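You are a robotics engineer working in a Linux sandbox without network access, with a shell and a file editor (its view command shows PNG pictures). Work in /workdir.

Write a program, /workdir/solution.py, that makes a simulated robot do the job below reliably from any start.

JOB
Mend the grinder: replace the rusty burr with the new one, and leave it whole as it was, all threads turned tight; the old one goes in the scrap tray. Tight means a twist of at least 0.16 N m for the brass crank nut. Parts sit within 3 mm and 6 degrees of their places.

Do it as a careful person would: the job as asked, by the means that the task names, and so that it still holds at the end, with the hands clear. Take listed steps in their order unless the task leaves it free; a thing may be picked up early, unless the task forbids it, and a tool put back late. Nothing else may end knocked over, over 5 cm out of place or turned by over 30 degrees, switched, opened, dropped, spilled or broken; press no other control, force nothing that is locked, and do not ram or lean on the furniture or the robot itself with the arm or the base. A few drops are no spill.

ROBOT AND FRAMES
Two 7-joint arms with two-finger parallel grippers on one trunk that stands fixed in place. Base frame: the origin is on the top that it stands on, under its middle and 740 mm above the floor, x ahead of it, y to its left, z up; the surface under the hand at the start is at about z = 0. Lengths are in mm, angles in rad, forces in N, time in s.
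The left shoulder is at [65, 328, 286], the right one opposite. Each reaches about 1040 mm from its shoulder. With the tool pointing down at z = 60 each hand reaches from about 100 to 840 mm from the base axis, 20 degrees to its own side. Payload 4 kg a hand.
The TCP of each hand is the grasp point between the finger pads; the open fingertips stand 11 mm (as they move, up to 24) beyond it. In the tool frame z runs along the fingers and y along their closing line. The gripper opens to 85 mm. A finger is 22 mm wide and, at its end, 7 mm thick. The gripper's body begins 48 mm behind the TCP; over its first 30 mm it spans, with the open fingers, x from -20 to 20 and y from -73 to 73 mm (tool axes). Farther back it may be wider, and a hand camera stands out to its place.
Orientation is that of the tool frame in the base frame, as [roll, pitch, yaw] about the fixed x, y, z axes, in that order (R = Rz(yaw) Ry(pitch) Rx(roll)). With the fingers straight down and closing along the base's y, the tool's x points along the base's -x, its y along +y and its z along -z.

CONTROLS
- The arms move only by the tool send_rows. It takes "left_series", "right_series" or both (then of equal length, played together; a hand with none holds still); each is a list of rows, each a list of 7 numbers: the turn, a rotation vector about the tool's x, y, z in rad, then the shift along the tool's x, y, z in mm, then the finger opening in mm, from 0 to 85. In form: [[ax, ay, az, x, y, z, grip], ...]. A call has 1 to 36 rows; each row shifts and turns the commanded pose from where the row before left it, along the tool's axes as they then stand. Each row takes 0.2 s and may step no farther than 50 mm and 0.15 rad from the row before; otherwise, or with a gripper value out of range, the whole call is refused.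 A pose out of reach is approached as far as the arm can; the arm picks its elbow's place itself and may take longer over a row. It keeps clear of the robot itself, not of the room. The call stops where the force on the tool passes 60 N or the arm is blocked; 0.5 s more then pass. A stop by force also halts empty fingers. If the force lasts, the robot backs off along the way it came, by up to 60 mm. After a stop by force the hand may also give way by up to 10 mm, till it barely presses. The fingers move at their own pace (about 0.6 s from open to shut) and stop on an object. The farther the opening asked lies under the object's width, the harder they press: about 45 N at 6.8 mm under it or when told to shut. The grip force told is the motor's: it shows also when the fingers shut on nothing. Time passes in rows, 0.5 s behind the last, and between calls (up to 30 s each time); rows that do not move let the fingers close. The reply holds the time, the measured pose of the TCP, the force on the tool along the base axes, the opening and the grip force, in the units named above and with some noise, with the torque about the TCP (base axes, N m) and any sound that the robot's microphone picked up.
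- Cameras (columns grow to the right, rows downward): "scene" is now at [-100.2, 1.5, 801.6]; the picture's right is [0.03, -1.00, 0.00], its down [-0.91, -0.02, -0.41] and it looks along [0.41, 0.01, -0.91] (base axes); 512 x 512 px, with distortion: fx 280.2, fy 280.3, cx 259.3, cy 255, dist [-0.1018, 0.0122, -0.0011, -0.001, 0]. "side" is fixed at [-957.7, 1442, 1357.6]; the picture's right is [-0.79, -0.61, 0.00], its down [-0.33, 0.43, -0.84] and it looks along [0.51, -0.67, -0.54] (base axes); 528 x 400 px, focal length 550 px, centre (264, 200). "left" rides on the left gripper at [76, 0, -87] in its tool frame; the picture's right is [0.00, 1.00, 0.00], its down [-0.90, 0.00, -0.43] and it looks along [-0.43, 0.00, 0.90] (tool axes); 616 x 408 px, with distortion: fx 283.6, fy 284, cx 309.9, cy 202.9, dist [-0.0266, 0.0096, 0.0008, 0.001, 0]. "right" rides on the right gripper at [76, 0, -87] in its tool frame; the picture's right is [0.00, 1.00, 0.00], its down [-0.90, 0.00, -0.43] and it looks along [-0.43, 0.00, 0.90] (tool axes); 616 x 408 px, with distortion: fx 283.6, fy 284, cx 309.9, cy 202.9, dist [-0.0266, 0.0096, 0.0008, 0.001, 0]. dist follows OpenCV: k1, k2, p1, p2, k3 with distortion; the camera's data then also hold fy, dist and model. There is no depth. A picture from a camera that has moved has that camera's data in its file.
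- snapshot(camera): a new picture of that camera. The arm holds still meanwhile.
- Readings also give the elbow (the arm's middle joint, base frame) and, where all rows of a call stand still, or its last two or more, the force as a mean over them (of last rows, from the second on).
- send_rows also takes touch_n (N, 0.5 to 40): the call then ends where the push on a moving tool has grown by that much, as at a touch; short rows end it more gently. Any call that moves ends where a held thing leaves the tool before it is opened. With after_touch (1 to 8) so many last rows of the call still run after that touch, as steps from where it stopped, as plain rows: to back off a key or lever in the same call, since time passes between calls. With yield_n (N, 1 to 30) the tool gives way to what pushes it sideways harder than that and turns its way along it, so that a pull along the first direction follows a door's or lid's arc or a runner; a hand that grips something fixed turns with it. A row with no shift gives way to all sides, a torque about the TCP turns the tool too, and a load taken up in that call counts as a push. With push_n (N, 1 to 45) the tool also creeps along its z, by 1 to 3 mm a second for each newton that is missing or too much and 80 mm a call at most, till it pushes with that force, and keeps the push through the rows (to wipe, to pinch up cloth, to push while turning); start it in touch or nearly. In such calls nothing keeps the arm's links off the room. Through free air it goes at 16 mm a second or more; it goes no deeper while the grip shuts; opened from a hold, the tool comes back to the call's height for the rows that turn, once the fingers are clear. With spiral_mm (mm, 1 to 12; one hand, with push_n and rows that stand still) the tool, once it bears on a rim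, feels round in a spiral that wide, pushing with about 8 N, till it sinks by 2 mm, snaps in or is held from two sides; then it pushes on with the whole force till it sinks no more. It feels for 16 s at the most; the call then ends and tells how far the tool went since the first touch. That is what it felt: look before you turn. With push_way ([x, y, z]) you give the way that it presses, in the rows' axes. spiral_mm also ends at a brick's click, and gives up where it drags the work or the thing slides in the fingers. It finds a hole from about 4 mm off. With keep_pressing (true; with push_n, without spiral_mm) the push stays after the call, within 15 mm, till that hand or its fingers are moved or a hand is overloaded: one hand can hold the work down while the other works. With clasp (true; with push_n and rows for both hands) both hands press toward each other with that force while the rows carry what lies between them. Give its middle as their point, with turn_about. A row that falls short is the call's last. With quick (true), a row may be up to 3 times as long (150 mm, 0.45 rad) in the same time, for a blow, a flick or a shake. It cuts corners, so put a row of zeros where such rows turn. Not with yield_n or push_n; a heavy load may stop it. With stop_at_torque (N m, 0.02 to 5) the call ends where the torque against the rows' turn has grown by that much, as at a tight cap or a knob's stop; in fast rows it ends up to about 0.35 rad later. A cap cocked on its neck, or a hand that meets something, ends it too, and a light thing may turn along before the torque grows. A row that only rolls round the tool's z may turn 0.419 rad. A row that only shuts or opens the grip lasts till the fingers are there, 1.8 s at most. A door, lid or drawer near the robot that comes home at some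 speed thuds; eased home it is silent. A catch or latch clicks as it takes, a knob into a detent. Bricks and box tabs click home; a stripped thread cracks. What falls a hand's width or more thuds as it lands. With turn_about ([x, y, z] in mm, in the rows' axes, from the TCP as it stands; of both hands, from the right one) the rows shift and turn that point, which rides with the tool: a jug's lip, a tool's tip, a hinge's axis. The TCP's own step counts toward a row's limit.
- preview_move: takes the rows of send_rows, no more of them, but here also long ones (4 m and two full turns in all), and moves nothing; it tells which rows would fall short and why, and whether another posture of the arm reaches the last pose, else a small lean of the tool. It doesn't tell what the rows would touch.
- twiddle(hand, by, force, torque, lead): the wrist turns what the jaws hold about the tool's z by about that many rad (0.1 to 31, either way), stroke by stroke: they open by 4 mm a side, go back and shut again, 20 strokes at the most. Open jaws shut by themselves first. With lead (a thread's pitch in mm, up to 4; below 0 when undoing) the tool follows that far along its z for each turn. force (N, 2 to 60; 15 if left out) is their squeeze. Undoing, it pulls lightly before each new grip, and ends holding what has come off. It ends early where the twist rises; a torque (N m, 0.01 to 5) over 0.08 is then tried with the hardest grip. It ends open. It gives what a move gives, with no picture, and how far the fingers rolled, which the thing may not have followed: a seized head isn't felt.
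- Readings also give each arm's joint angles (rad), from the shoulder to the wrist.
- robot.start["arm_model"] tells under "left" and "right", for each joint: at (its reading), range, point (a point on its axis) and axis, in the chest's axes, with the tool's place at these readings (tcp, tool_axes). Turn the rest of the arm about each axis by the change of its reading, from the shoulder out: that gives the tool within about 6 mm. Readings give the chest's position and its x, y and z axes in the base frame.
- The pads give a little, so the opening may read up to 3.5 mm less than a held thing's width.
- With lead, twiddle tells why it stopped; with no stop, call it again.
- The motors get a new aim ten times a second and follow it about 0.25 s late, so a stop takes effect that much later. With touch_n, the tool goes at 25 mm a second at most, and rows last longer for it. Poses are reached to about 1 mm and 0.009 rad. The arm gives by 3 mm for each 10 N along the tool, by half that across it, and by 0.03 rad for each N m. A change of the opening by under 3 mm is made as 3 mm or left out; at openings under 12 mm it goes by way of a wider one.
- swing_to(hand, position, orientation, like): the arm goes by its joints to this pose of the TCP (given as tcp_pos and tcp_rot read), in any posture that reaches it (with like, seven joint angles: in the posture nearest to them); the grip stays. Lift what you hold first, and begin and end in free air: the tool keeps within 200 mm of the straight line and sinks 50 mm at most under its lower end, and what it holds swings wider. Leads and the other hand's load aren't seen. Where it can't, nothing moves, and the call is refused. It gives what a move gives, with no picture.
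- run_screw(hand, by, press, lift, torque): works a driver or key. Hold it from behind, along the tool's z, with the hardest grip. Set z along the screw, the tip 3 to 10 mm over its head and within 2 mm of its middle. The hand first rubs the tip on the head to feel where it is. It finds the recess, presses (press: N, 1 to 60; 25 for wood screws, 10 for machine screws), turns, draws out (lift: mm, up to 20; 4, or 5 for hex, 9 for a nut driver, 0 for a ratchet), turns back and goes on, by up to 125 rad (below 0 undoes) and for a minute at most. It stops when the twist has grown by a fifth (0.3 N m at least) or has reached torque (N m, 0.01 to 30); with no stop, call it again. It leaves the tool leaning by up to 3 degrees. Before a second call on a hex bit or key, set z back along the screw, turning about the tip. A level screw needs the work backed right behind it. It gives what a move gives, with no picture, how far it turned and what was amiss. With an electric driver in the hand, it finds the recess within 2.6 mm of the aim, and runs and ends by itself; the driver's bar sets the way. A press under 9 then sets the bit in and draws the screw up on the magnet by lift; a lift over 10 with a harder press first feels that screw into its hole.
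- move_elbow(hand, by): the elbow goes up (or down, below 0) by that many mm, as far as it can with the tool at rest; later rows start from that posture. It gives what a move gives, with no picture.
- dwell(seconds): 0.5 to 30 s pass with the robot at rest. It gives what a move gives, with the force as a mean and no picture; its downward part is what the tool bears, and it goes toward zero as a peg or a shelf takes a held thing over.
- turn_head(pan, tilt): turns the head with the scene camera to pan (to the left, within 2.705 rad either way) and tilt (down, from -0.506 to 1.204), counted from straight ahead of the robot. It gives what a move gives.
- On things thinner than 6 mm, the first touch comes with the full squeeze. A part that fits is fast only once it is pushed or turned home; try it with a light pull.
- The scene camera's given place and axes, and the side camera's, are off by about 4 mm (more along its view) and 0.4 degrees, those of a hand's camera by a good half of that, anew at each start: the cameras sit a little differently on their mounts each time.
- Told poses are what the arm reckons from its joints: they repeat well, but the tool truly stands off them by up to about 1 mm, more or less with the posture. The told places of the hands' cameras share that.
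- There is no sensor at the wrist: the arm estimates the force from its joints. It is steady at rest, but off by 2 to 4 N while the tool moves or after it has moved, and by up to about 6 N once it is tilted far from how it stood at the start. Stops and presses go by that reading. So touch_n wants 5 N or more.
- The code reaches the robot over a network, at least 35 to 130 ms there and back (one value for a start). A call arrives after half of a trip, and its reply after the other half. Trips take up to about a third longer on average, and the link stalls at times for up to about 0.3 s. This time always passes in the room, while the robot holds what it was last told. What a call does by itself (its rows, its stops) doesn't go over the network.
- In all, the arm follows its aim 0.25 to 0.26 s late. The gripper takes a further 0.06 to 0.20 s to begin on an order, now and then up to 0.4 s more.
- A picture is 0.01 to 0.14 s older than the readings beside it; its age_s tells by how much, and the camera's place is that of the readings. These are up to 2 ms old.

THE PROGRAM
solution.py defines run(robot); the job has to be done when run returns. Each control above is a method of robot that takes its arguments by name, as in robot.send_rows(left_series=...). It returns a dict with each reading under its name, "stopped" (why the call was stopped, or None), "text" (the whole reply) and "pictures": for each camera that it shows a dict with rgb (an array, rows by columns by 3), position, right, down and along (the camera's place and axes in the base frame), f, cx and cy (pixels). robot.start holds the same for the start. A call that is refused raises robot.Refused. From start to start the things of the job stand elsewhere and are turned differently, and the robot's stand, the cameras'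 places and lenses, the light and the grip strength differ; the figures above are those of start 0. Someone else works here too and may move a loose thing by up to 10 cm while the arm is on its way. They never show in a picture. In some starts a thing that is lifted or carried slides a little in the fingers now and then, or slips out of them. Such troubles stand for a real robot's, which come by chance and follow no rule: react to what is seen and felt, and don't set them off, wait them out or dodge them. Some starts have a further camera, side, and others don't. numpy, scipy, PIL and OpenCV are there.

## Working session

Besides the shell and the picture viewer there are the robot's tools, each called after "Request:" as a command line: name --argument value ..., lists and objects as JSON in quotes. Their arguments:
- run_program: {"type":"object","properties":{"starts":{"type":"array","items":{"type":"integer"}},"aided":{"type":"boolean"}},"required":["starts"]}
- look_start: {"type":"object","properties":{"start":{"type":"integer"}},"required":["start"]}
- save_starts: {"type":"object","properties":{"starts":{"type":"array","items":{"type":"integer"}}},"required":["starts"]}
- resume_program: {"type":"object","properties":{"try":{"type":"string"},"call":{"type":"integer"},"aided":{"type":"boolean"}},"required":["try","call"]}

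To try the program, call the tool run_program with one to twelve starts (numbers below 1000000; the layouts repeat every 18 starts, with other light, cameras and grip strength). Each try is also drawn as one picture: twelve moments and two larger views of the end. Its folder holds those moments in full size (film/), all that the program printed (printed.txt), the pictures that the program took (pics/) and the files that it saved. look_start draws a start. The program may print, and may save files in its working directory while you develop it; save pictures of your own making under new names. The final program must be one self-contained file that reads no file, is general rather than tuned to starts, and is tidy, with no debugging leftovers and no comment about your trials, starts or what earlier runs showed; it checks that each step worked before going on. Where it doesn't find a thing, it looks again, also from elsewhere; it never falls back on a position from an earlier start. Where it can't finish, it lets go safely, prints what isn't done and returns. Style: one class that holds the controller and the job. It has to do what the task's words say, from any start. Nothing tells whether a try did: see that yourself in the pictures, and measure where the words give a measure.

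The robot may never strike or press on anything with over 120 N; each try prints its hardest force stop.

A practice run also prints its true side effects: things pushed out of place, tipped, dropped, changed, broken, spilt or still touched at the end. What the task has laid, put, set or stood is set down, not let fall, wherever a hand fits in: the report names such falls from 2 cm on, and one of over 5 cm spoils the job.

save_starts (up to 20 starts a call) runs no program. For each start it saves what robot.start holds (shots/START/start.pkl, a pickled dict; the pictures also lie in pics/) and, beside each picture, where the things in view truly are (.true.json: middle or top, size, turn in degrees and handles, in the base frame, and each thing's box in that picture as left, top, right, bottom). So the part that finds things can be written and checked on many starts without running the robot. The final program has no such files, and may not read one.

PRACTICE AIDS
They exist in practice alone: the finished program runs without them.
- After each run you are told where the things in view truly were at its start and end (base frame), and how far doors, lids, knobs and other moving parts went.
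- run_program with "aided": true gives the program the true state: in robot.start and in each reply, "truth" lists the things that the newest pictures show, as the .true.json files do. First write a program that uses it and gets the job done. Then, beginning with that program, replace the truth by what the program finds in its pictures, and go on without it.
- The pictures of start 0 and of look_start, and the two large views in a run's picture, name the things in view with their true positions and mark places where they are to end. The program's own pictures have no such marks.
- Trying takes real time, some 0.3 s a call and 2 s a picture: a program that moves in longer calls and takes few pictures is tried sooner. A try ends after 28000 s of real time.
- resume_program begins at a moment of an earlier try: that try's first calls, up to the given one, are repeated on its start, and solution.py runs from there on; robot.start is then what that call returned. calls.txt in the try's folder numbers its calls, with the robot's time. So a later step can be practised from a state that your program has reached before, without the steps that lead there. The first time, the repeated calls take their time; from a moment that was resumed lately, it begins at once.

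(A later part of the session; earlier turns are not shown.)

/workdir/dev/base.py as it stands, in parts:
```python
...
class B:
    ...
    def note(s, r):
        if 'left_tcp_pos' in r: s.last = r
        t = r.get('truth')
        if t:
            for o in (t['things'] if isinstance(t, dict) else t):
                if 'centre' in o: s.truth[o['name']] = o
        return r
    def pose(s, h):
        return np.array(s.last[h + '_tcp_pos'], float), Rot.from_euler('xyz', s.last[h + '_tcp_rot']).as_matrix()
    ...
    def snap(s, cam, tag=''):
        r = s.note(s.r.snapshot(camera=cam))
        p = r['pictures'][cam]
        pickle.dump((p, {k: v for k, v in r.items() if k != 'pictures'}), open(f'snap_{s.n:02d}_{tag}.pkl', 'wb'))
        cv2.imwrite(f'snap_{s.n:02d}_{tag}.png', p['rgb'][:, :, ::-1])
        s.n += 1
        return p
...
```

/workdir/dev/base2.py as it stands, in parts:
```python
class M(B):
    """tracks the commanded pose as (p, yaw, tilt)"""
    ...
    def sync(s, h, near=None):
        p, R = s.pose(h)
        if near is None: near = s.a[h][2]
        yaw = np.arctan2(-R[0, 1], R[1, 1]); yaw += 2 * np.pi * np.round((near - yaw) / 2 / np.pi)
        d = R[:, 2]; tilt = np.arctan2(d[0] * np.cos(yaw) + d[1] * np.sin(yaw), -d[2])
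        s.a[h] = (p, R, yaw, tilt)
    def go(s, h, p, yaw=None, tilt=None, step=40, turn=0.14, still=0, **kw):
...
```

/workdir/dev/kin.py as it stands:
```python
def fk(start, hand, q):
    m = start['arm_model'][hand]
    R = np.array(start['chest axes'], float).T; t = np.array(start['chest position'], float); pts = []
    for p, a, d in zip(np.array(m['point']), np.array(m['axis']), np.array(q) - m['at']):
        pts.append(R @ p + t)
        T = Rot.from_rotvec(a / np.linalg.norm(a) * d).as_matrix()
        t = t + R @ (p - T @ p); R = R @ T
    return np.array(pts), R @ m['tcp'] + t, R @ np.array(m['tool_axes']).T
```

Request:
run_program --starts '[2]' --aided true

```text
start 2: the program ran to its end; ended at 44 s after 36 calls; force stops 0; side effects: none; picture: runs/012_start2/film.png
truly, at the start (base frame, mm): spice grinder body middle [561.0, -195.0, 86.0], turned 0.0 degrees; new burr middle [605.0, 6.0, 11.0], turned 63.0 degrees; copper hopper middle [561.0, -195.0, 105.0], turned 0.0 degrees; grinder crank middle [600.0, -195.0, 162.0], turned 0.0 degrees; brass crank nut middle [561.0, -195.0, 166.0], turned 0.0 degrees; rusty burr middle [561.0, -195.0, 86.0], turned 0.0 degrees; scrap tray top [750.0, -151.0, 4.0], turned -27.0 degrees
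truly, at the end (base frame, mm): spice grinder body middle [561.0, -195.0, 86.0], turned 0.0 degrees; new burr middle [605.0, 6.0, 11.0], turned 63.0 degrees; copper hopper middle [561.0, -195.0, 105.0], turned 0.0 degrees; grinder crank middle [600.0, -195.0, 162.0], turned 0.0 degrees; brass crank nut middle [561.0, -195.0, 166.0], turned 0.0 degrees; scrap tray top [750.0, -151.0, 4.0], turned -27.0 degrees; scrap tray middle [750.0, -151.0, 11.0], turned -27.0 degrees
16, 0.06]
dwell [-0.5  0.7 -0.3] [ 4.8  2.9 -3.6] [-0.8, -0.9, 1.0] [0.21, -0.13, 0.07]
dwell [-0.5  0.7 -0.3] [ 4.8  2.9 -3.6] [-0.7, -0.8, 1.1] [0.19, -0.12, 0.07]
up [-0.8  0.6 -0.6] [ 4.8  2.9 -3.6] [-0.7, -1.3, 0.2] [0.35, -0.19, 0.09]
down [-0.5  0.6 -0.6] [ 4.8  2.9 -3.6] [0.0, -1.2, 0.1] [0.22, -0.07, 0.06]
up [-0.5  0.6 -0.4] [ 4.8  2.9 -3.6] [0.2, -1.1, -0.4] [0.34, -0.04, 0.1]
down [-0.7  0.5 -0.5] [ 4.8  2.9 -3.6] [0.9, -1.4, 0.0] [0.29, 0.03, 0.04]
up [0.1 0.3 0.3] [ 4.8  2.9 -3.6] [0.3, -1.6, -0.6] [0.36, 0.0, -0.07]
down [-0.3  0.5 -1.2] [ 3.8  4.6 -3.6] [1.2, -1.0, 0.3] [0.21, 0.2, 0.02]
step down [-0.2  0.3 -0. ] [ 4.8  2.9 -3.6] [1.0, -1.4, 0.5] [0.27, 0.12, 0.03]
step down [-0.1  0.5 -0.6] [ 3.8  4.6 -3.6] [1.1, -1.0, 0.8] [0.24, 0.14, 0.04]
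step down [ 0.2  0.3 -0.3] [ 4.8  2.9 -3.6] [1.4, -0.7, 0.9] [0.14, 0.1, 0.06]
step down [ 0.1  0.6 -0.8] [ 4.8  2.9 -3.6] [1.2, -0.8, 0.7] [0.24, 0.13, 0.12]
step down [-0.9  0.8 -0.3] [ 4.8  2.9 -3.6] [1.4, -0.7, 0.7] [0.04, 0.15, 0.08]
touch down [-0.7  0.8 -0.3] [ 4.8  2.9 -3.6] [1.3, -1.2, 0.8] [0.18, 0.23, 0.06]
touch down [-0.8  0.7 -1. ] [ 4.8  2.9 -3.6] [1.5, -1.5, 0.8] [0.21, 0.23, 0.05]
touch down [-0.5  0.7 -0.8] [ 4.8  2.9 -3.6] [0.7, -1.7, 0.6] [0.19, 0.09, 0.03]
x+ [-0.9  0.7 -0.7] [ 4.8  2.9 -3.6] [0.6, -1.7, 0.9] [0.19, 0.08, 0.04]
x+ [-0.4  0.3 -0.6] [ 4.8  2.9 -3.6] [0.4, -1.7, 0.8] [0.19, 0.06, 0.0]
x+ [-0.9  0.4 -0.6] [ 4.8  2.9 -3.6] [0.5, -1.5, 0.9] [0.15, 0.08, 0.0]
x+ [-1.3  0.4 -0.6] [ 4.8  2.9 -3.6] [0.4, -1.7, 0.8] [0.19, 0.06, 0.0]
x- [-0.9  0.4 -0.6] [ 4.8  2.9 -3.6] [0.4, -1.8, 0.9] [0.21, 0.07, 0.0]
x- [-0.5  0.3 -0.6] [ 4.8  2.9 -3.6] [0.5, -1.7, 1.1] [0.19, 0.09, 0.0]
x- [-1.   0.7 -0.6] [ 4.8  2.9 -3.6] [0.4, -1.4, 0.5] [0.23, -0.08, 0.09]
x- [-0.6  0.6 -0.6] [ 4.8  2.9 -3.6] [0.6, -1.6, 0.6] [0.25, -0.06, 0.09]
y+ [-0.6  0.2 -0.6] [ 4.8  2.9 -3.6] [0.4, -1.4, 0.4] [0.23, -0.09, 0.09]
y+ [-0.6 -0.2 -0.6] [ 4.8  2.9 -3.6] [0.5, -1.7, 0.5] [0.27, -0.06, 0.09]
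y+ [-0.1  0.7 -0.6] [ 4.8  2.9 -3.6] [0.5, -1.2, 0.5] [0.17, 0.1, 0.19]
y- [-0.1  1.  -0.6] [ 4.8  2.9 -3.6] [0.5, -1.5, 0.6] [0.22, 0.09, 0.19]
y- [-0.5  0.2 -0.8] [ 4.8  2.9 -3.6] [0.3, -1.4, 0.7] [0.29, 0.11, 0.08]
y- [-0.5  0.7 -0.8] [ 4.8  2.9 -3.6] [0.3, -1.1, 0.6] [0.25, 0.1, 0.08]
still [-0.6  0.7 -0.8] [ 4.8  2.9 -3.6] [0.4, -1.2, 0.6] [0.27, 0.13, 0.08]
still [-0.6  0.7 -0.8] [ 4.8  2.9 -3.6] [0.4, -1.2, 0.6] [0.27, 0.12, 0.08]
still [-0.6  0.7 -0.8] [ 4.8  2.9 -3.6] [0.3, -1.2, 0.6] [0.26, 0.11, 0.08]
```

```bash
cd /workdir; cat > dev/e8.py <<'EOF'
def run(robot):
    b = M(robot); Z = np.array([0, 0, 1.0])
    for hh, s in (('left', 1), ('right', -1)):
        q = [0.15, 0.0, 0, 1.2, 0, 1.94, 1.57]; _, p, R = fk(robot.start, hh, q)
        try:
            r = b.note(robot.swing_to(hand=hh, position=p.tolist(), orientation=Rot.from_matrix(R).as_euler('xyz').tolist(), like=q))
        except robot.Refused as e: print('REFUSED', hh, e); return
        b.sync(hh, s * 1.57); print(hh, r['time_s'], np.round(r[hh + '_joint angles'], 1), r['stopped'])
    b.note(robot.turn_head(pan=0, tilt=1.0)); b.snap('scene', 'scene')
    G = np.array(b.truth['spice grinder body']['centre']) * [1, 1, 0]
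    h, s = ('left', 1) if G[1] > 30 else ('right', -1)
    az = np.arctan2(G[1] - 328 * s, G[0] - 65); y0 = az + s * np.pi
    b.go(h, G + 300 * Z, y0 - s * 2.1, 0); b.snap(h, 'g')
    for k in (-1, 0, 1):
        b.go(h, G + 220 * Z, y0 + s * 2.1 * k, 0); b.snap(h, 'g'); print(np.round(b.last[h + '_joint angles'], 1))
    b.go(h, G + 300 * Z, y0, 0); b.snap(h, 'g')
    N = np.array(b.truth['new burr']['centre']) * [1, 1, 0]
    b.go(h, N + 300 * Z); b.snap(h, 'n')
    pickle.dump(b.truth, open('truth.pkl', 'wb'))
EOF
cat dev/base.py dev/base2.py dev/kin.py dev/e8.py > solution.py
```

```text
(no output)
```

Request:
run_program --starts '[18,19,20,21,22,23,24,25,26]' --aided true

```text
start 18: the program ran to its end; ended at 36 s after 16 calls; force stops 0; side effects: none; picture: runs/013_start18/film.png
truly, at the start (base frame, mm): spice grinder body middle [184.0, 84.0, 86.0], turned -66.0 degrees; new burr middle [249.0, 229.0, 11.0], turned -115.0 degrees; copper hopper middle [184.0, 84.0, 105.0], turned -66.0 degrees; grinder crank middle [199.0, 49.0, 162.0], turned -66.0 degrees; brass crank nut middle [184.0, 84.0, 166.0], turned -66.0 degrees; rusty burr middle [184.0, 84.0, 86.0], turned -66.0 degrees; scrap tray top [251.0, -134.0, 4.0], turned -89.0 degrees; spice grinder leaflet middle [588.0, -113.0, 133.0], turned -78.0 degrees; scrap tray middle [251.0, -134.0, 11.0], turned -89.0 degrees
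truly, at the end (base frame, mm): spice grinder body middle [184.0, 84.0, 86.0], turned -66.0 degrees; new burr middle [249.0, 229.0, 11.0], turned -115.0 degrees; copper hopper middle [184.0, 84.0, 105.0], turned -66.0 degrees; grinder crank middle [199.0, 49.0, 162.0], turned -66.0 degrees; brass crank nut middle [184.0, 84.0, 166.0], turned -66.0 degrees; rusty burr middle [184.0, 84.0, 86.0], turned -66.0 degrees; scrap tray top [251.0, -134.0, 4.0], turned -89.0 degrees
left 13.4 [ 0.1  0.  -0.   1.2  0.   1.9  1.6] None
right 16.6 [ 0.3 -0.   0.1  1.2 -0.   1.9  1.6] None
[ 0.6  0.1 -0.5  2.1  0.   1.   2.1]
[ 0.7  0.  -0.4  2.1  0.   1.  -0. ]
[ 0.8  0.  -0.4  2.1  0.   1.  -2.1]

start 19: the program ran to its end; ended at 27 s after 16 calls; force stops 0; side effects: none; picture: runs/013_start19/film.png
truly, at the start (base frame, mm): spice grinder body middle [476.0, -102.0, 86.0], turned 13.0 degrees; new burr middle [267.0, 9.0, 11.0], turned -152.0 degrees; copper hopper middle [476.0, -102.0, 105.0], turned 13.0 degrees; grinder crank middle [513.0, -94.0, 162.0], turned 13.0 degrees; brass crank nut middle [476.0, -102.0, 166.0], turned 13.0 degrees; rusty burr middle [476.0, -102.0, 86.0], turned 13.0 degrees; scrap tray top [734.0, -197.0, 4.0], turned -17.0 degrees; scrap tray middle [734.0, -197.0, 11.0], turned -17.0 degrees
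truly, at the end (base frame, mm): spice grinder body middle [476.0, -102.0, 86.0], turned 13.0 degrees; new burr middle [267.0, 9.0, 11.0], turned -152.0 degrees; copper hopper middle [476.0, -102.0, 105.0], turned 13.0 degrees; grinder crank middle [513.0, -94.0, 162.0], turned 13.0 degrees; brass crank nut middle [476.0, -102.0, 166.0], turned 13.0 degrees; rusty burr middle [476.0, -102.0, 86.0], turned 13.0 degrees; scrap tray top [734.0, -197.0, 4.0], turned -17.0 degrees
left 3.3 [ 0.3 -0.   0.1  1.2  0.   1.9  1.6] None
right 7.2 [ 0.1  0.  -0.1  1.2  0.   1.9  1.6] None
[ 0.3  0.5 -0.2  1.5  0.1  1.1  2. ]
[ 0.7  0.5  0.3  1.5 -0.1  1.1  0.1]
[ 1.   0.5  0.8  1.6 -0.4  1.2 -1.7]

start 20: the program ran to its end; ended at 27 s after 16 calls; force stops 0; side effects: none; picture: runs/013_start20/film.png
truly, at the start (base frame, mm): spice grinder body middle [561.0, -195.0, 86.0], turned 0.0 degrees; new burr middle [605.0, 6.0, 11.0], turned 63.0 degrees; copper hopper middle [561.0, -195.0, 105.0], turned 0.0 degrees; grinder crank middle [600.0, -195.0, 162.0], turned 0.0 degrees; brass crank nut middle [561.0, -195.0, 166.0], turned 0.0 degrees; rusty burr middle [561.0, -195.0, 86.0], turned 0.0 degrees; scrap tray top [750.0, -151.0, 4.0], turned -27.0 degrees
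truly, at the end (base frame, mm): spice grinder body middle [561.0, -195.0, 86.0], turned 0.0 degrees; new burr middle [605.0, 6.0, 11.0], turned 63.0 degrees; copper hopper middle [561.0, -195.0, 105.0], turned 0.0 degrees; grinder crank middle [600.0, -195.0, 162.0], turned 0.0 degrees; brass crank nut middle [561.0, -195.0, 166.0], turned 0.0 degrees; scrap tray top [750.0, -151.0, 4.0], turned -27.0 degrees; scrap tray middle [750.0, -151.0, 11.0], turned -27.0 degrees; spice grinder leaflet middle [951.0, 195.0, 133.0], turned 9.0 degrees
left 3.4 [ 0.2 -0.   0.1  1.2 -0.   1.9  1.6] None
right 9.2 [ 0.3 -0.   0.2  1.2  0.   1.9  1.6] None
[ 0.3  0.6  0.1  1.4 -0.   1.2  2.1]
[ 0.6  0.6  0.6  1.4 -0.3  1.3  0.3]
[ 0.8  0.8  1.1  1.4 -0.7  1.4 -1.6]

start 21: the program ran to its end; ended at 26 s after 16 calls; force stops 0; side effects: none; picture: runs/013_start21/film.png
truly, at the start (base frame, mm): spice grinder body middle [422.0, -109.0, 86.0], turned -13.0 degrees; new burr middle [212.0, -30.0, 11.0], turned 146.0 degrees; copper hopper middle [422.0, -109.0, 105.0], turned -13.0 degrees; grinder crank middle [459.0, -117.0, 162.0], turned -13.0 degrees; brass crank nut middle [422.0, -109.0, 166.0], turned -13.0 degrees; rusty burr middle [422.0, -109.0, 86.0], turned -13.0 degrees; scrap tray top [604.0, -63.0, 4.0], turned 24.0 degrees
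truly, at the end (base frame, mm): spice grinder body middle [422.0, -109.0, 86.0], turned -13.0 degrees; new burr middle [212.0, -30.0, 11.0], turned 146.0 degrees; copper hopper middle [422.0, -109.0, 105.0], turned -13.0 degrees; grinder crank middle [459.0, -117.0, 162.0], turned -13.0 degrees; brass crank nut middle [422.0, -109.0, 166.0], turned -13.0 degrees; rusty burr middle [422.0, -109.0, 86.0], turned -13.0 degrees; scrap tray top [604.0, -63.0, 4.0], turned 24.0 degrees
left 3.0 [ 0.1  0.  -0.   1.2  0.   1.9  1.6] None
right 8.2 [ 0.3 -0.   0.2  1.2  0.   1.9  1.6] None
[ 0.5  0.4 -0.1  1.7  0.   1.1  2.1]
[ 0.8  0.4  0.4  1.7 -0.2  1.1  0.2]
[ 1.2  0.4  0.9  1.7 -0.4  1.1 -1.7]

start 22: the program ran to its end; ended at 27 s after 16 calls; force stops 0; side effects: none; picture: runs/013_start22/film.png
truly, at the start (base frame, mm): spice grinder body middle [537.0, -209.0, 86.0], turned -3.0 degrees; new burr middle [491.0, -90.0, 11.0], turned -62.0 degrees; copper hopper middle [537.0, -209.0, 105.0], turned -3.0 degrees; grinder crank middle [575.0, -211.0, 162.0], turned -3.0 degrees; brass crank nut middle [537.0, -209.0, 166.0], turned -3.0 degrees; rusty burr middle [537.0, -209.0, 86.0], turned -3.0 degrees; scrap tray top [825.0, -56.0, 4.0], turned 8.0 degrees; spice grinder leaflet middle [730.0, 181.0, 133.0], turned 6.0 degrees
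truly, at the end (base frame, mm): spice grinder body middle [537.0, -209.0, 86.0], turned -3.0 degrees; new burr middle [491.0, -90.0, 11.0], turned -62.0 degrees; copper hopper middle [537.0, -209.0, 105.0], turned -3.0 degrees; grinder crank middle [575.0, -211.0, 162.0], turned -3.0 degrees; brass crank nut middle [537.0, -209.0, 166.0], turned -3.0 degrees; rusty burr middle [537.0, -209.0, 86.0], turned -3.0 degrees; scrap tray top [825.0, -56.0, 4.0], turned 8.0 degrees; spice grinder leaflet middle [730.0, 181.0, 133.0], turned 6.0 degrees; scrap tray middle [825.0, -56.0, 11.0], turned 8.0 degrees
left 3.6 [0.2 0.  0.1 1.2 0.  1.9 1.6] None
right 9.1 [ 0.4 -0.   0.2  1.2  0.   1.9  1.6] None
[ 0.3  0.5  0.1  1.5 -0.1  1.2  2.2]
[ 0.6  0.6  0.6  1.5 -0.3  1.2  0.3]
[ 0.9  0.7  1.2  1.5 -0.7  1.4 -1.5]

start 23: the program ran to its end; ended at 27 s after 16 calls; force stops 0; side effects: none; picture: runs/013_start23/film.png
truly, at the start (base frame, mm): spice grinder body middle [628.0, -125.0, 86.0], turned 13.0 degrees; new burr middle [695.0, 25.0, 11.0], turned 155.0 degrees; copper hopper middle [628.0, -125.0, 105.0], turned 13.0 degrees; grinder crank middle [665.0, -116.0, 162.0], turned 13.0 degrees; brass crank nut middle [628.0, -125.0, 166.0], turned 13.0 degrees; scrap tray top [807.0, -100.0, 4.0], turned 11.0 degrees
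truly, at the end (base frame, mm): spice grinder body middle [628.0, -125.0, 86.0], turned 13.0 degrees; new burr middle [695.0, 25.0, 11.0], turned 155.0 degrees; copper hopper middle [628.0, -125.0, 105.0], turned 13.0 degrees; grinder crank middle [665.0, -116.0, 162.0], turned 13.0 degrees; brass crank nut middle [628.0, -125.0, 166.0], turned 13.0 degrees; rusty burr middle [628.0, -125.0, 86.0], turned 13.0 degrees; scrap tray top [807.0, -100.0, 4.0], turned 11.0 degrees; scrap tray middle [807.0, -100.0, 11.0], turned 11.0 degrees; spice grinder leaflet middle [773.0, 287.0, 133.0], turned 3.0 degrees
left 3.3 [ 0.3 -0.   0.2  1.2 -0.   1.9  1.6] None
right 7.1 [ 0.5 -0.   0.4  1.2  0.   1.9  1.6] None
[ 0.4  0.8  0.2  1.  -0.2  1.4  2.2]
[ 0.6  0.8  0.7  1.  -0.5  1.5  0.3]
[ 0.8  0.9  1.1  1.  -0.8  1.6 -1.7]

start 24: the program ran to its end; ended at 27 s after 16 calls; force stops 0; side effects: none; picture: runs/013_start24/film.png
truly, at the start (base frame, mm): spice grinder body middle [389.0, -122.0, 86.0], turned -11.0 degrees; new burr middle [231.0, 6.0, 11.0], turned -150.0 degrees; copper hopper middle [389.0, -122.0, 105.0], turned -11.0 degrees; grinder crank middle [426.0, -130.0, 162.0], turned -11.0 degrees; brass crank nut middle [389.0, -122.0, 166.0], turned -11.0 degrees; rusty burr middle [389.0, -122.0, 86.0], turned -11.0 degrees; scrap tray top [638.0, -75.0, 4.0], turned 31.0 degrees; spice grinder leaflet middle [611.0, 148.0, 133.0], turned -1.0 degrees
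truly, at the end (base frame, mm): spice grinder body middle [389.0, -122.0, 86.0], turned -11.0 degrees; new burr middle [231.0, 6.0, 11.0], turned -150.0 degrees; copper hopper middle [389.0, -122.0, 105.0], turned -11.0 degrees; grinder crank middle [426.0, -130.0, 162.0], turned -11.0 degrees; brass crank nut middle [389.0, -122.0, 166.0], turned -11.0 degrees; rusty burr middle [389.0, -122.0, 86.0], turned -11.0 degrees; scrap tray top [638.0, -75.0, 4.0], turned 31.0 degrees
left 3.1 [ 0.   0.  -0.1  1.2  0.   1.9  1.6] None
right 8.6 [ 0.3 -0.   0.1  1.2  0.   1.9  1.6] None
[ 0.4  0.3 -0.2  1.8  0.1  1.   2. ]
[ 0.7  0.3  0.2  1.8 -0.1  1.   0.1]
[ 1.   0.3  0.6  1.8 -0.2  1.1 -1.9]

start 25: the program ran to its end; ended at 32 s after 16 calls; force stops 0; side effects: none; picture: runs/013_start25/film.png
truly, at the start (base frame, mm): spice grinder body middle [449.0, -68.0, 86.0], turned 1.0 degrees; new burr middle [608.0, 46.0, 11.0], turned 41.0 degrees; copper hopper middle [449.0, -68.0, 105.0], turned 1.0 degrees; grinder crank middle [487.0, -67.0, 162.0], turned 1.0 degrees; brass crank nut middle [449.0, -68.0, 166.0], turned 1.0 degrees; rusty burr middle [449.0, -68.0, 86.0], turned 1.0 degrees; scrap tray top [677.0, -192.0, 4.0], turned 39.0 degrees
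truly, at the end (base frame, mm): spice grinder body middle [449.0, -68.0, 86.0], turned 1.0 degrees; new burr middle [608.0, 46.0, 11.0], turned 41.0 degrees; copper hopper middle [449.0, -68.0, 105.0], turned 1.0 degrees; grinder crank middle [487.0, -67.0, 162.0], turned 1.0 degrees; brass crank nut middle [449.0, -68.0, 166.0], turned 1.0 degrees; rusty burr middle [449.0, -68.0, 86.0], turned 1.0 degrees; scrap tray top [677.0, -192.0, 4.0], turned 39.0 degrees; spice grinder leaflet middle [889.0, 163.0, 133.0], turned 1.0 degrees; scrap tray middle [677.0, -192.0, 11.0], turned 39.0 degrees
left 3.3 [ 0.1  0.  -0.1  1.2  0.   1.9  1.6] None
right 9.0 [ 0.3 -0.   0.2  1.2  0.   1.9  1.6] None
[ 0.5  0.5 -0.1  1.6  0.   1.1  2.1]
[ 0.8  0.5  0.4  1.6 -0.2  1.1  0.2]
[ 1.2  0.6  0.9  1.6 -0.5  1.2 -1.7]

start 26: the program ran to its end; ended at 33 s after 16 calls; force stops 0; side effects: none; picture: runs/013_start26/film.png
truly, at the start (base frame, mm): spice grinder body middle [376.0, -169.0, 86.0], turned -13.0 degrees; new burr middle [493.0, -26.0, 11.0], turned 106.0 degrees; copper hopper middle [376.0, -169.0, 105.0], turned -13.0 degrees; grinder crank middle [413.0, -178.0, 162.0], turned -13.0 degrees; brass crank nut middle [376.0, -169.0, 166.0], turned -13.0 degrees; rusty burr middle [376.0, -169.0, 86.0], turned -13.0 degrees; scrap tray top [660.0, -64.0, 4.0], turned -35.0 degrees; spice grinder leaflet middle [672.0, 153.0, 133.0], turned -7.0 degrees
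truly, at the end (base frame, mm): spice grinder body middle [376.0, -169.0, 86.0], turned -13.0 degrees; new burr middle [493.0, -26.0, 11.0], turned 106.0 degrees; copper hopper middle [376.0, -169.0, 105.0], turned -13.0 degrees; grinder crank middle [413.0, -178.0, 162.0], turned -13.0 degrees; brass crank nut middle [376.0, -169.0, 166.0], turned -13.0 degrees; rusty burr middle [376.0, -169.0, 86.0], turned -13.0 degrees; scrap tray top [660.0, -64.0, 4.0], turned -35.0 degrees; spice grinder leaflet middle [672.0, 153.0, 133.0], turned -7.0 degrees; scrap tray middle [660.0, -64.0, 11.0], turned -35.0 degrees
left 3.3 [ 0.2 -0.   0.1  1.2  0.   1.9  1.6] None
right 16.0 [ 0.4 -0.   0.2  1.2  0.   1.9  1.6] None
[ 0.5  0.2  0.   1.9 -0.   1.   2.1]
[ 0.8  0.2  0.4  1.9 -0.1  1.   0.1]
[ 1.1  0.2  0.7  1.9 -0.2  1.  -1.9]
```

```bash
cd /workdir; ls -l --time-style=full-iso runs/013*/printed.txt | awk '{print $7,$9}'
```

```text
17:51:50.447900038 runs/013_start18/printed.txt
17:51:29.983899290 runs/013_start19/printed.txt
17:51:43.247899775 runs/013_start20/printed.txt
17:51:29.399899269 runs/013_start21/printed.txt
17:51:31.243899336 runs/013_start22/printed.txt
17:51:45.135899844 runs/013_start23/printed.txt
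17:51:42.875899761 runs/013_start24/printed.txt
17:51:30.023899292 runs/013_start25/printed.txt
17:52:01.807900453 runs/013_start26/printed.txt
```

Request:
run_program --starts '[27,28,29,30,31,32,33,34,35]' --aided true

```text
start 27: the program ran to its end; ended at 28 s after 16 calls; force stops 0; side effects: none; picture: runs/014_start27/film.png
truly, at the start (base frame, mm): spice grinder body middle [581.0, -185.0, 86.0], turned 45.0 degrees; new burr middle [406.0, 41.0, 11.0], turned 175.0 degrees; copper hopper middle [581.0, -185.0, 105.0], turned 45.0 degrees; grinder crank middle [607.0, -158.0, 162.0], turned 45.0 degrees; brass crank nut middle [581.0, -185.0, 166.0], turned 45.0 degrees; scrap tray top [729.0, 1.0, 4.0], turned 4.0 degrees
truly, at the end (base frame, mm): spice grinder body middle [581.0, -185.0, 86.0], turned 45.0 degrees; new burr middle [406.0, 41.0, 11.0], turned 175.0 degrees; copper hopper middle [581.0, -185.0, 105.0], turned 45.0 degrees; grinder crank middle [607.0, -158.0, 162.0], turned 45.0 degrees; brass crank nut middle [581.0, -185.0, 166.0], turned 45.0 degrees; scrap tray top [729.0, 1.0, 4.0], turned 4.0 degrees; scrap tray middle [729.0, 1.0, 11.0], turned 4.0 degrees
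left 3.2 [ 0.1  0.  -0.1  1.2  0.   1.9  1.6] None
right 8.4 [ 0.3 -0.   0.1  1.2  0.   1.9  1.6] None
[ 0.3  0.6  0.   1.3 -0.   1.2  2.1]
[ 0.6  0.6  0.5  1.3 -0.3  1.3  0.3]
[ 0.8  0.8  1.   1.3 -0.7  1.4 -1.6]

start 28: the program ran to its end; ended at 27 s after 16 calls; force stops 0; side effects: none; picture: runs/014_start28/film.png
truly, at the start (base frame, mm): spice grinder body middle [694.0, -185.0, 86.0], turned -12.0 degrees; new burr middle [532.0, -42.0, 11.0], turned -3.0 degrees; copper hopper middle [694.0, -185.0, 105.0], turned -12.0 degrees; grinder crank middle [731.0, -193.0, 162.0], turned -12.0 degrees; brass crank nut middle [694.0, -185.0, 166.0], turned -12.0 degrees; scrap tray top [915.0, -80.0, 4.0], turned -22.0 degrees
truly, at the end (base frame, mm): spice grinder body middle [694.0, -185.0, 86.0], turned -12.0 degrees; new burr middle [532.0, -42.0, 11.0], turned -3.0 degrees; copper hopper middle [694.0, -185.0, 105.0], turned -12.0 degrees; grinder crank middle [731.0, -193.0, 162.0], turned -12.0 degrees; brass crank nut middle [694.0, -185.0, 166.0], turned -12.0 degrees; rusty burr middle [694.0, -185.0, 86.0], turned -12.0 degrees; scrap tray top [915.0, -80.0, 4.0], turned -22.0 degrees
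left 3.3 [ 0.1  0.  -0.1  1.2  0.   1.9  1.6] None
right 8.7 [ 0.3 -0.   0.2  1.2  0.   1.9  1.6] None
[ 0.3  0.9  0.1  0.7 -0.1  1.5  2.1]
[ 0.4  0.9  0.5  0.7 -0.4  1.6  0.1]
[ 0.5  1.   0.8  0.7 -0.6  1.6 -1.9]

start 29: the program ran to its end; ended at 26 s after 16 calls; force stops 0; side effects: none; picture: runs/014_start29/film.png
truly, at the start (base frame, mm): spice grinder body middle [482.0, -149.0, 86.0], turned -41.0 degrees; new burr middle [432.0, -1.0, 11.0], turned 177.0 degrees; copper hopper middle [482.0, -149.0, 105.0], turned -41.0 degrees; grinder crank middle [511.0, -174.0, 162.0], turned -41.0 degrees; brass crank nut middle [482.0, -149.0, 166.0], turned -41.0 degrees; rusty burr middle [482.0, -149.0, 86.0], turned -41.0 degrees; scrap tray top [703.0, -23.0, 4.0], turned 34.0 degrees; spice grinder leaflet middle [638.0, 204.0, 133.0], turned 9.0 degrees
truly, at the end (base frame, mm): spice grinder body middle [482.0, -149.0, 86.0], turned -41.0 degrees; new burr middle [432.0, -1.0, 11.0], turned 177.0 degrees; copper hopper middle [482.0, -149.0, 105.0], turned -41.0 degrees; grinder crank middle [511.0, -174.0, 162.0], turned -41.0 degrees; brass crank nut middle [482.0, -149.0, 166.0], turned -41.0 degrees; rusty burr middle [482.0, -149.0, 86.0], turned -41.0 degrees; scrap tray top [703.0, -23.0, 4.0], turned 34.0 degrees; spice grinder leaflet middle [638.0, 204.0, 133.0], turned 9.0 degrees; scrap tray middle [703.0, -23.0, 11.0], turned 34.0 degrees
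left 3.4 [ 0.3 -0.   0.2  1.2 -0.   1.9  1.6] None
right 8.7 [ 0.2 -0.   0.1  1.2  0.   1.9  1.6] None
[ 0.3  0.4 -0.2  1.6  0.1  1.1  2. ]
[ 0.6  0.4  0.3  1.6 -0.1  1.1  0.1]
[ 0.9  0.5  0.8  1.6 -0.4  1.2 -1.7]

start 30: the program ran to its end; ended at 25 s after 16 calls; force stops 0; side effects: none; picture: runs/014_start30/film.png
truly, at the start (base frame, mm): spice grinder body middle [562.0, -33.0, 86.0], turned 58.0 degrees; new burr middle [413.0, 86.0, 11.0], turned 80.0 degrees; copper hopper middle [562.0, -33.0, 105.0], turned 58.0 degrees; grinder crank middle [582.0, 0.0, 162.0], turned 58.0 degrees; brass crank nut middle [562.0, -33.0, 166.0], turned 58.0 degrees; rusty burr middle [562.0, -33.0, 86.0], turned 58.0 degrees; scrap tray top [803.0, -92.0, 4.0], turned 35.0 degrees
truly, at the end (base frame, mm): spice grinder body middle [562.0, -33.0, 86.0], turned 58.0 degrees; new burr middle [413.0, 86.0, 11.0], turned 80.0 degrees; copper hopper middle [562.0, -33.0, 105.0], turned 58.0 degrees; grinder crank middle [582.0, 0.0, 162.0], turned 58.0 degrees; brass crank nut middle [562.0, -33.0, 166.0], turned 58.0 degrees; rusty burr middle [562.0, -33.0, 86.0], turned 58.0 degrees; scrap tray top [803.0, -92.0, 4.0], turned 35.0 degrees
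left 3.3 [ 0.   0.  -0.2  1.2  0.   1.9  1.6] None
right 6.9 [ 0.4 -0.   0.2  1.2  0.   1.9  1.6] None
[ 0.5  0.7 -0.   1.1  0.   1.3  2.1]
[ 0.7  0.7  0.4  1.1 -0.3  1.4  0.2]
[ 0.9  0.8  0.9  1.1 -0.6  1.5 -1.7]

start 31: the program ran to its end; ended at 27 s after 16 calls; force stops 0; side effects: none; picture: runs/014_start31/film.png
truly, at the start (base frame, mm): spice grinder body middle [591.0, -3.0, 86.0], turned -37.0 degrees; new burr middle [366.0, -82.0, 11.0], turned 32.0 degrees; copper hopper middle [591.0, -3.0, 105.0], turned -37.0 degrees; grinder crank middle [621.0, -26.0, 162.0], turned -37.0 degrees; brass crank nut middle [591.0, -3.0, 166.0], turned -37.0 degrees; scrap tray top [802.0, -142.0, 4.0], turned 94.0 degrees
truly, at the end (base frame, mm): spice grinder body middle [591.0, -3.0, 86.0], turned -37.0 degrees; new burr middle [366.0, -82.0, 11.0], turned 32.0 degrees; copper hopper middle [591.0, -3.0, 105.0], turned -37.0 degrees; grinder crank middle [621.0, -26.0, 162.0], turned -37.0 degrees; brass crank nut middle [591.0, -3.0, 166.0], turned -37.0 degrees; scrap tray top [802.0, -142.0, 4.0], turned 94.0 degrees
left 3.4 [ 0.   0.  -0.1  1.2  0.   1.9  1.6] None
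right 7.3 [ 0.   0.  -0.1  1.2  0.   1.9  1.6] None
[ 0.5  0.8 -0.2  0.9  0.2  1.5  2. ]
[ 0.6  0.8  0.2  0.9 -0.1  1.5  0.1]
[ 0.8  0.9  0.6  0.9 -0.5  1.5 -1.9]

start 32: the program ran to its end; ended at 27 s after 16 calls; force stops 0; side effects: none; picture: runs/014_start32/film.png
truly, at the start (base frame, mm): spice grinder body middle [245.0, 66.0, 86.0], turned -65.0 degrees; new burr middle [162.0, 206.0, 11.0], turned 7.0 degrees; copper hopper middle [245.0, 66.0, 105.0], turned -65.0 degrees; grinder crank middle [261.0, 31.0, 162.0], turned -65.0 degrees; brass crank nut middle [245.0, 66.0, 166.0], turned -65.0 degrees; rusty burr middle [245.0, 66.0, 86.0], turned -65.0 degrees; scrap tray top [313.0, -183.0, 4.0], turned -93.0 degrees; spice grinder leaflet middle [565.0, -216.0, 133.0], turned -89.0 degrees; scrap tray middle [313.0, -183.0, 11.0], turned -93.0 degrees
truly, at the end (base frame, mm): spice grinder body middle [245.0, 66.0, 86.0], turned -65.0 degrees; new burr middle [162.0, 206.0, 11.0], turned 7.0 degrees; copper hopper middle [245.0, 66.0, 105.0], turned -65.0 degrees; grinder crank middle [261.0, 31.0, 162.0], turned -65.0 degrees; brass crank nut middle [245.0, 66.0, 166.0], turned -65.0 degrees; rusty burr middle [245.0, 66.0, 86.0], turned -65.0 degrees; scrap tray top [313.0, -183.0, 4.0], turned -93.0 degrees
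left 4.7 [-0.   0.  -0.2  1.2  0.   1.9  1.6] None
right 7.8 [ 0.3 -0.   0.1  1.2 -0.   1.9  1.6] None
[ 0.4  0.2 -0.6  2.   0.1  1.   2. ]
[ 0.7  0.2 -0.3  2.   0.1  1.  -0.1]
[ 0.9  0.1 -0.1  2.   0.   1.  -2.1]

start 33: the program ran to its end; ended at 25 s after 16 calls; force stops 0; side effects: none; picture: runs/014_start33/film.png
truly, at the start (base frame, mm): spice grinder body middle [617.0, 143.0, 86.0], turned 172.0 degrees; new burr middle [730.0, -99.0, 11.0], turned -74.0 degrees; copper hopper middle [617.0, 143.0, 105.0], turned 172.0 degrees; grinder crank middle [579.0, 148.0, 162.0], turned 172.0 degrees; brass crank nut middle [617.0, 143.0, 166.0], turned 172.0 degrees; rusty burr middle [617.0, 143.0, 86.0], turned 172.0 degrees; scrap tray top [433.0, 102.0, 4.0], turned 145.0 degrees; spice grinder leaflet middle [428.0, -198.0, 133.0], turned -163.0 degrees; scrap tray middle [433.0, 102.0, 11.0], turned 145.0 degrees
truly, at the end (base frame, mm): spice grinder body middle [617.0, 143.0, 86.0], turned 172.0 degrees; new burr middle [730.0, -99.0, 11.0], turned -74.0 degrees; copper hopper middle [617.0, 143.0, 105.0], turned 172.0 degrees; grinder crank middle [579.0, 148.0, 162.0], turned 172.0 degrees; brass crank nut middle [617.0, 143.0, 166.0], turned 172.0 degrees; rusty burr middle [617.0, 143.0, 86.0], turned 172.0 degrees; scrap tray top [433.0, 102.0, 4.0], turned 145.0 degrees; scrap tray middle [433.0, 102.0, 11.0], turned 145.0 degrees; spice grinder leaflet middle [428.0, -198.0, 133.0], turned -163.0 degrees
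left 3.9 [ 0.3 -0.   0.2  1.2  0.   1.9  1.6] None
right 7.2 [ 0.4 -0.   0.2  1.2  0.   1.9  1.6] None
[ 0.3  0.7  0.   1.1 -0.   1.3  2.1]
[ 0.6  0.8  0.5  1.1 -0.4  1.4  0.2]
[ 0.7  0.9  1.   1.1 -0.7  1.5 -1.7]

start 34: the program ran to its end; ended at 28 s after 16 calls; force stops 0; side effects: none; picture: runs/014_start34/film.png
truly, at the start (base frame, mm): spice grinder body middle [460.0, -60.0, 86.0], turned 33.0 degrees; new burr middle [277.0, -129.0, 11.0], turned -171.0 degrees; copper hopper middle [460.0, -60.0, 105.0], turned 33.0 degrees; grinder crank middle [493.0, -39.0, 162.0], turned 33.0 degrees; brass crank nut middle [460.0, -60.0, 166.0], turned 33.0 degrees; rusty burr middle [460.0, -60.0, 86.0], turned 33.0 degrees; scrap tray top [808.0, -178.0, 4.0], turned 3.0 degrees
truly, at the end (base frame, mm): spice grinder body middle [460.0, -60.0, 86.0], turned 33.0 degrees; new burr middle [277.0, -129.0, 11.0], turned -171.0 degrees; copper hopper middle [460.0, -60.0, 105.0], turned 33.0 degrees; grinder crank middle [493.0, -39.0, 162.0], turned 33.0 degrees; brass crank nut middle [460.0, -60.0, 166.0], turned 33.0 degrees; rusty burr middle [460.0, -60.0, 86.0], turned 33.0 degrees; scrap tray top [808.0, -178.0, 4.0], turned 3.0 degrees
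left 3.5 [ 0.4 -0.   0.2  1.2  0.   1.9  1.6] None
right 7.4 [ 0.3 -0.   0.1  1.2  0.   1.9  1.6] None
[ 0.5  0.5 -0.1  1.5  0.1  1.2  2.1]
[ 0.8  0.5  0.4  1.5 -0.2  1.2  0.2]
[ 1.1  0.6  0.9  1.5 -0.5  1.3 -1.7]

start 35: the program ran to its end; ended at 26 s after 16 calls; force stops 0; side effects: none; picture: runs/014_start35/film.png
truly, at the start (base frame, mm): spice grinder body middle [544.0, -137.0, 86.0], turned 56.0 degrees; new burr middle [395.0, 109.0, 11.0], turned -134.0 degrees; copper hopper middle [544.0, -137.0, 105.0], turned 56.0 degrees; grinder crank middle [565.0, -105.0, 162.0], turned 56.0 degrees; brass crank nut middle [544.0, -137.0, 166.0], turned 56.0 degrees; rusty burr middle [544.0, -137.0, 86.0], turned 56.0 degrees; scrap tray top [757.0, 5.0, 4.0], turned -30.0 degrees
truly, at the end (base frame, mm): spice grinder body middle [544.0, -137.0, 86.0], turned 56.0 degrees; new burr middle [395.0, 109.0, 11.0], turned -134.0 degrees; copper hopper middle [544.0, -137.0, 105.0], turned 56.0 degrees; grinder crank middle [565.0, -105.0, 162.0], turned 56.0 degrees; brass crank nut middle [544.0, -137.0, 166.0], turned 56.0 degrees; scrap tray top [757.0, 5.0, 4.0], turned -30.0 degrees; spice grinder leaflet middle [746.0, 251.0, 133.0], turned 17.0 degrees
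left 3.1 [ 0.1 -0.  -0.1  1.2 -0.   1.9  1.6] None
right 7.0 [ 0.   0.  -0.1  1.2  0.   1.9  1.6] None
[ 0.2  0.6 -0.3  1.3  0.2  1.2  2. ]
[ 0.5  0.6  0.2  1.4 -0.1  1.2  0.1]
[ 0.8  0.6  0.7  1.4 -0.4  1.3 -1.8]
```

```bash
cd /workdir
python3 - <<'EOF'
import cv2,glob,numpy as np
ds=sorted(glob.glob('runs/01[34]_*'),key=lambda d:int(d.split('start')[1]))
ims=[cv2.imread(d+'/snap_02_g.png')[::-1,::-1][60:360,158:458] for d in ds]
cv2.imwrite('/tmp/m1.png',np.vstack([np.hstack(ims[i:i+6]) for i in (0,6,12)]))
EOF
```

```text
(no output)
```

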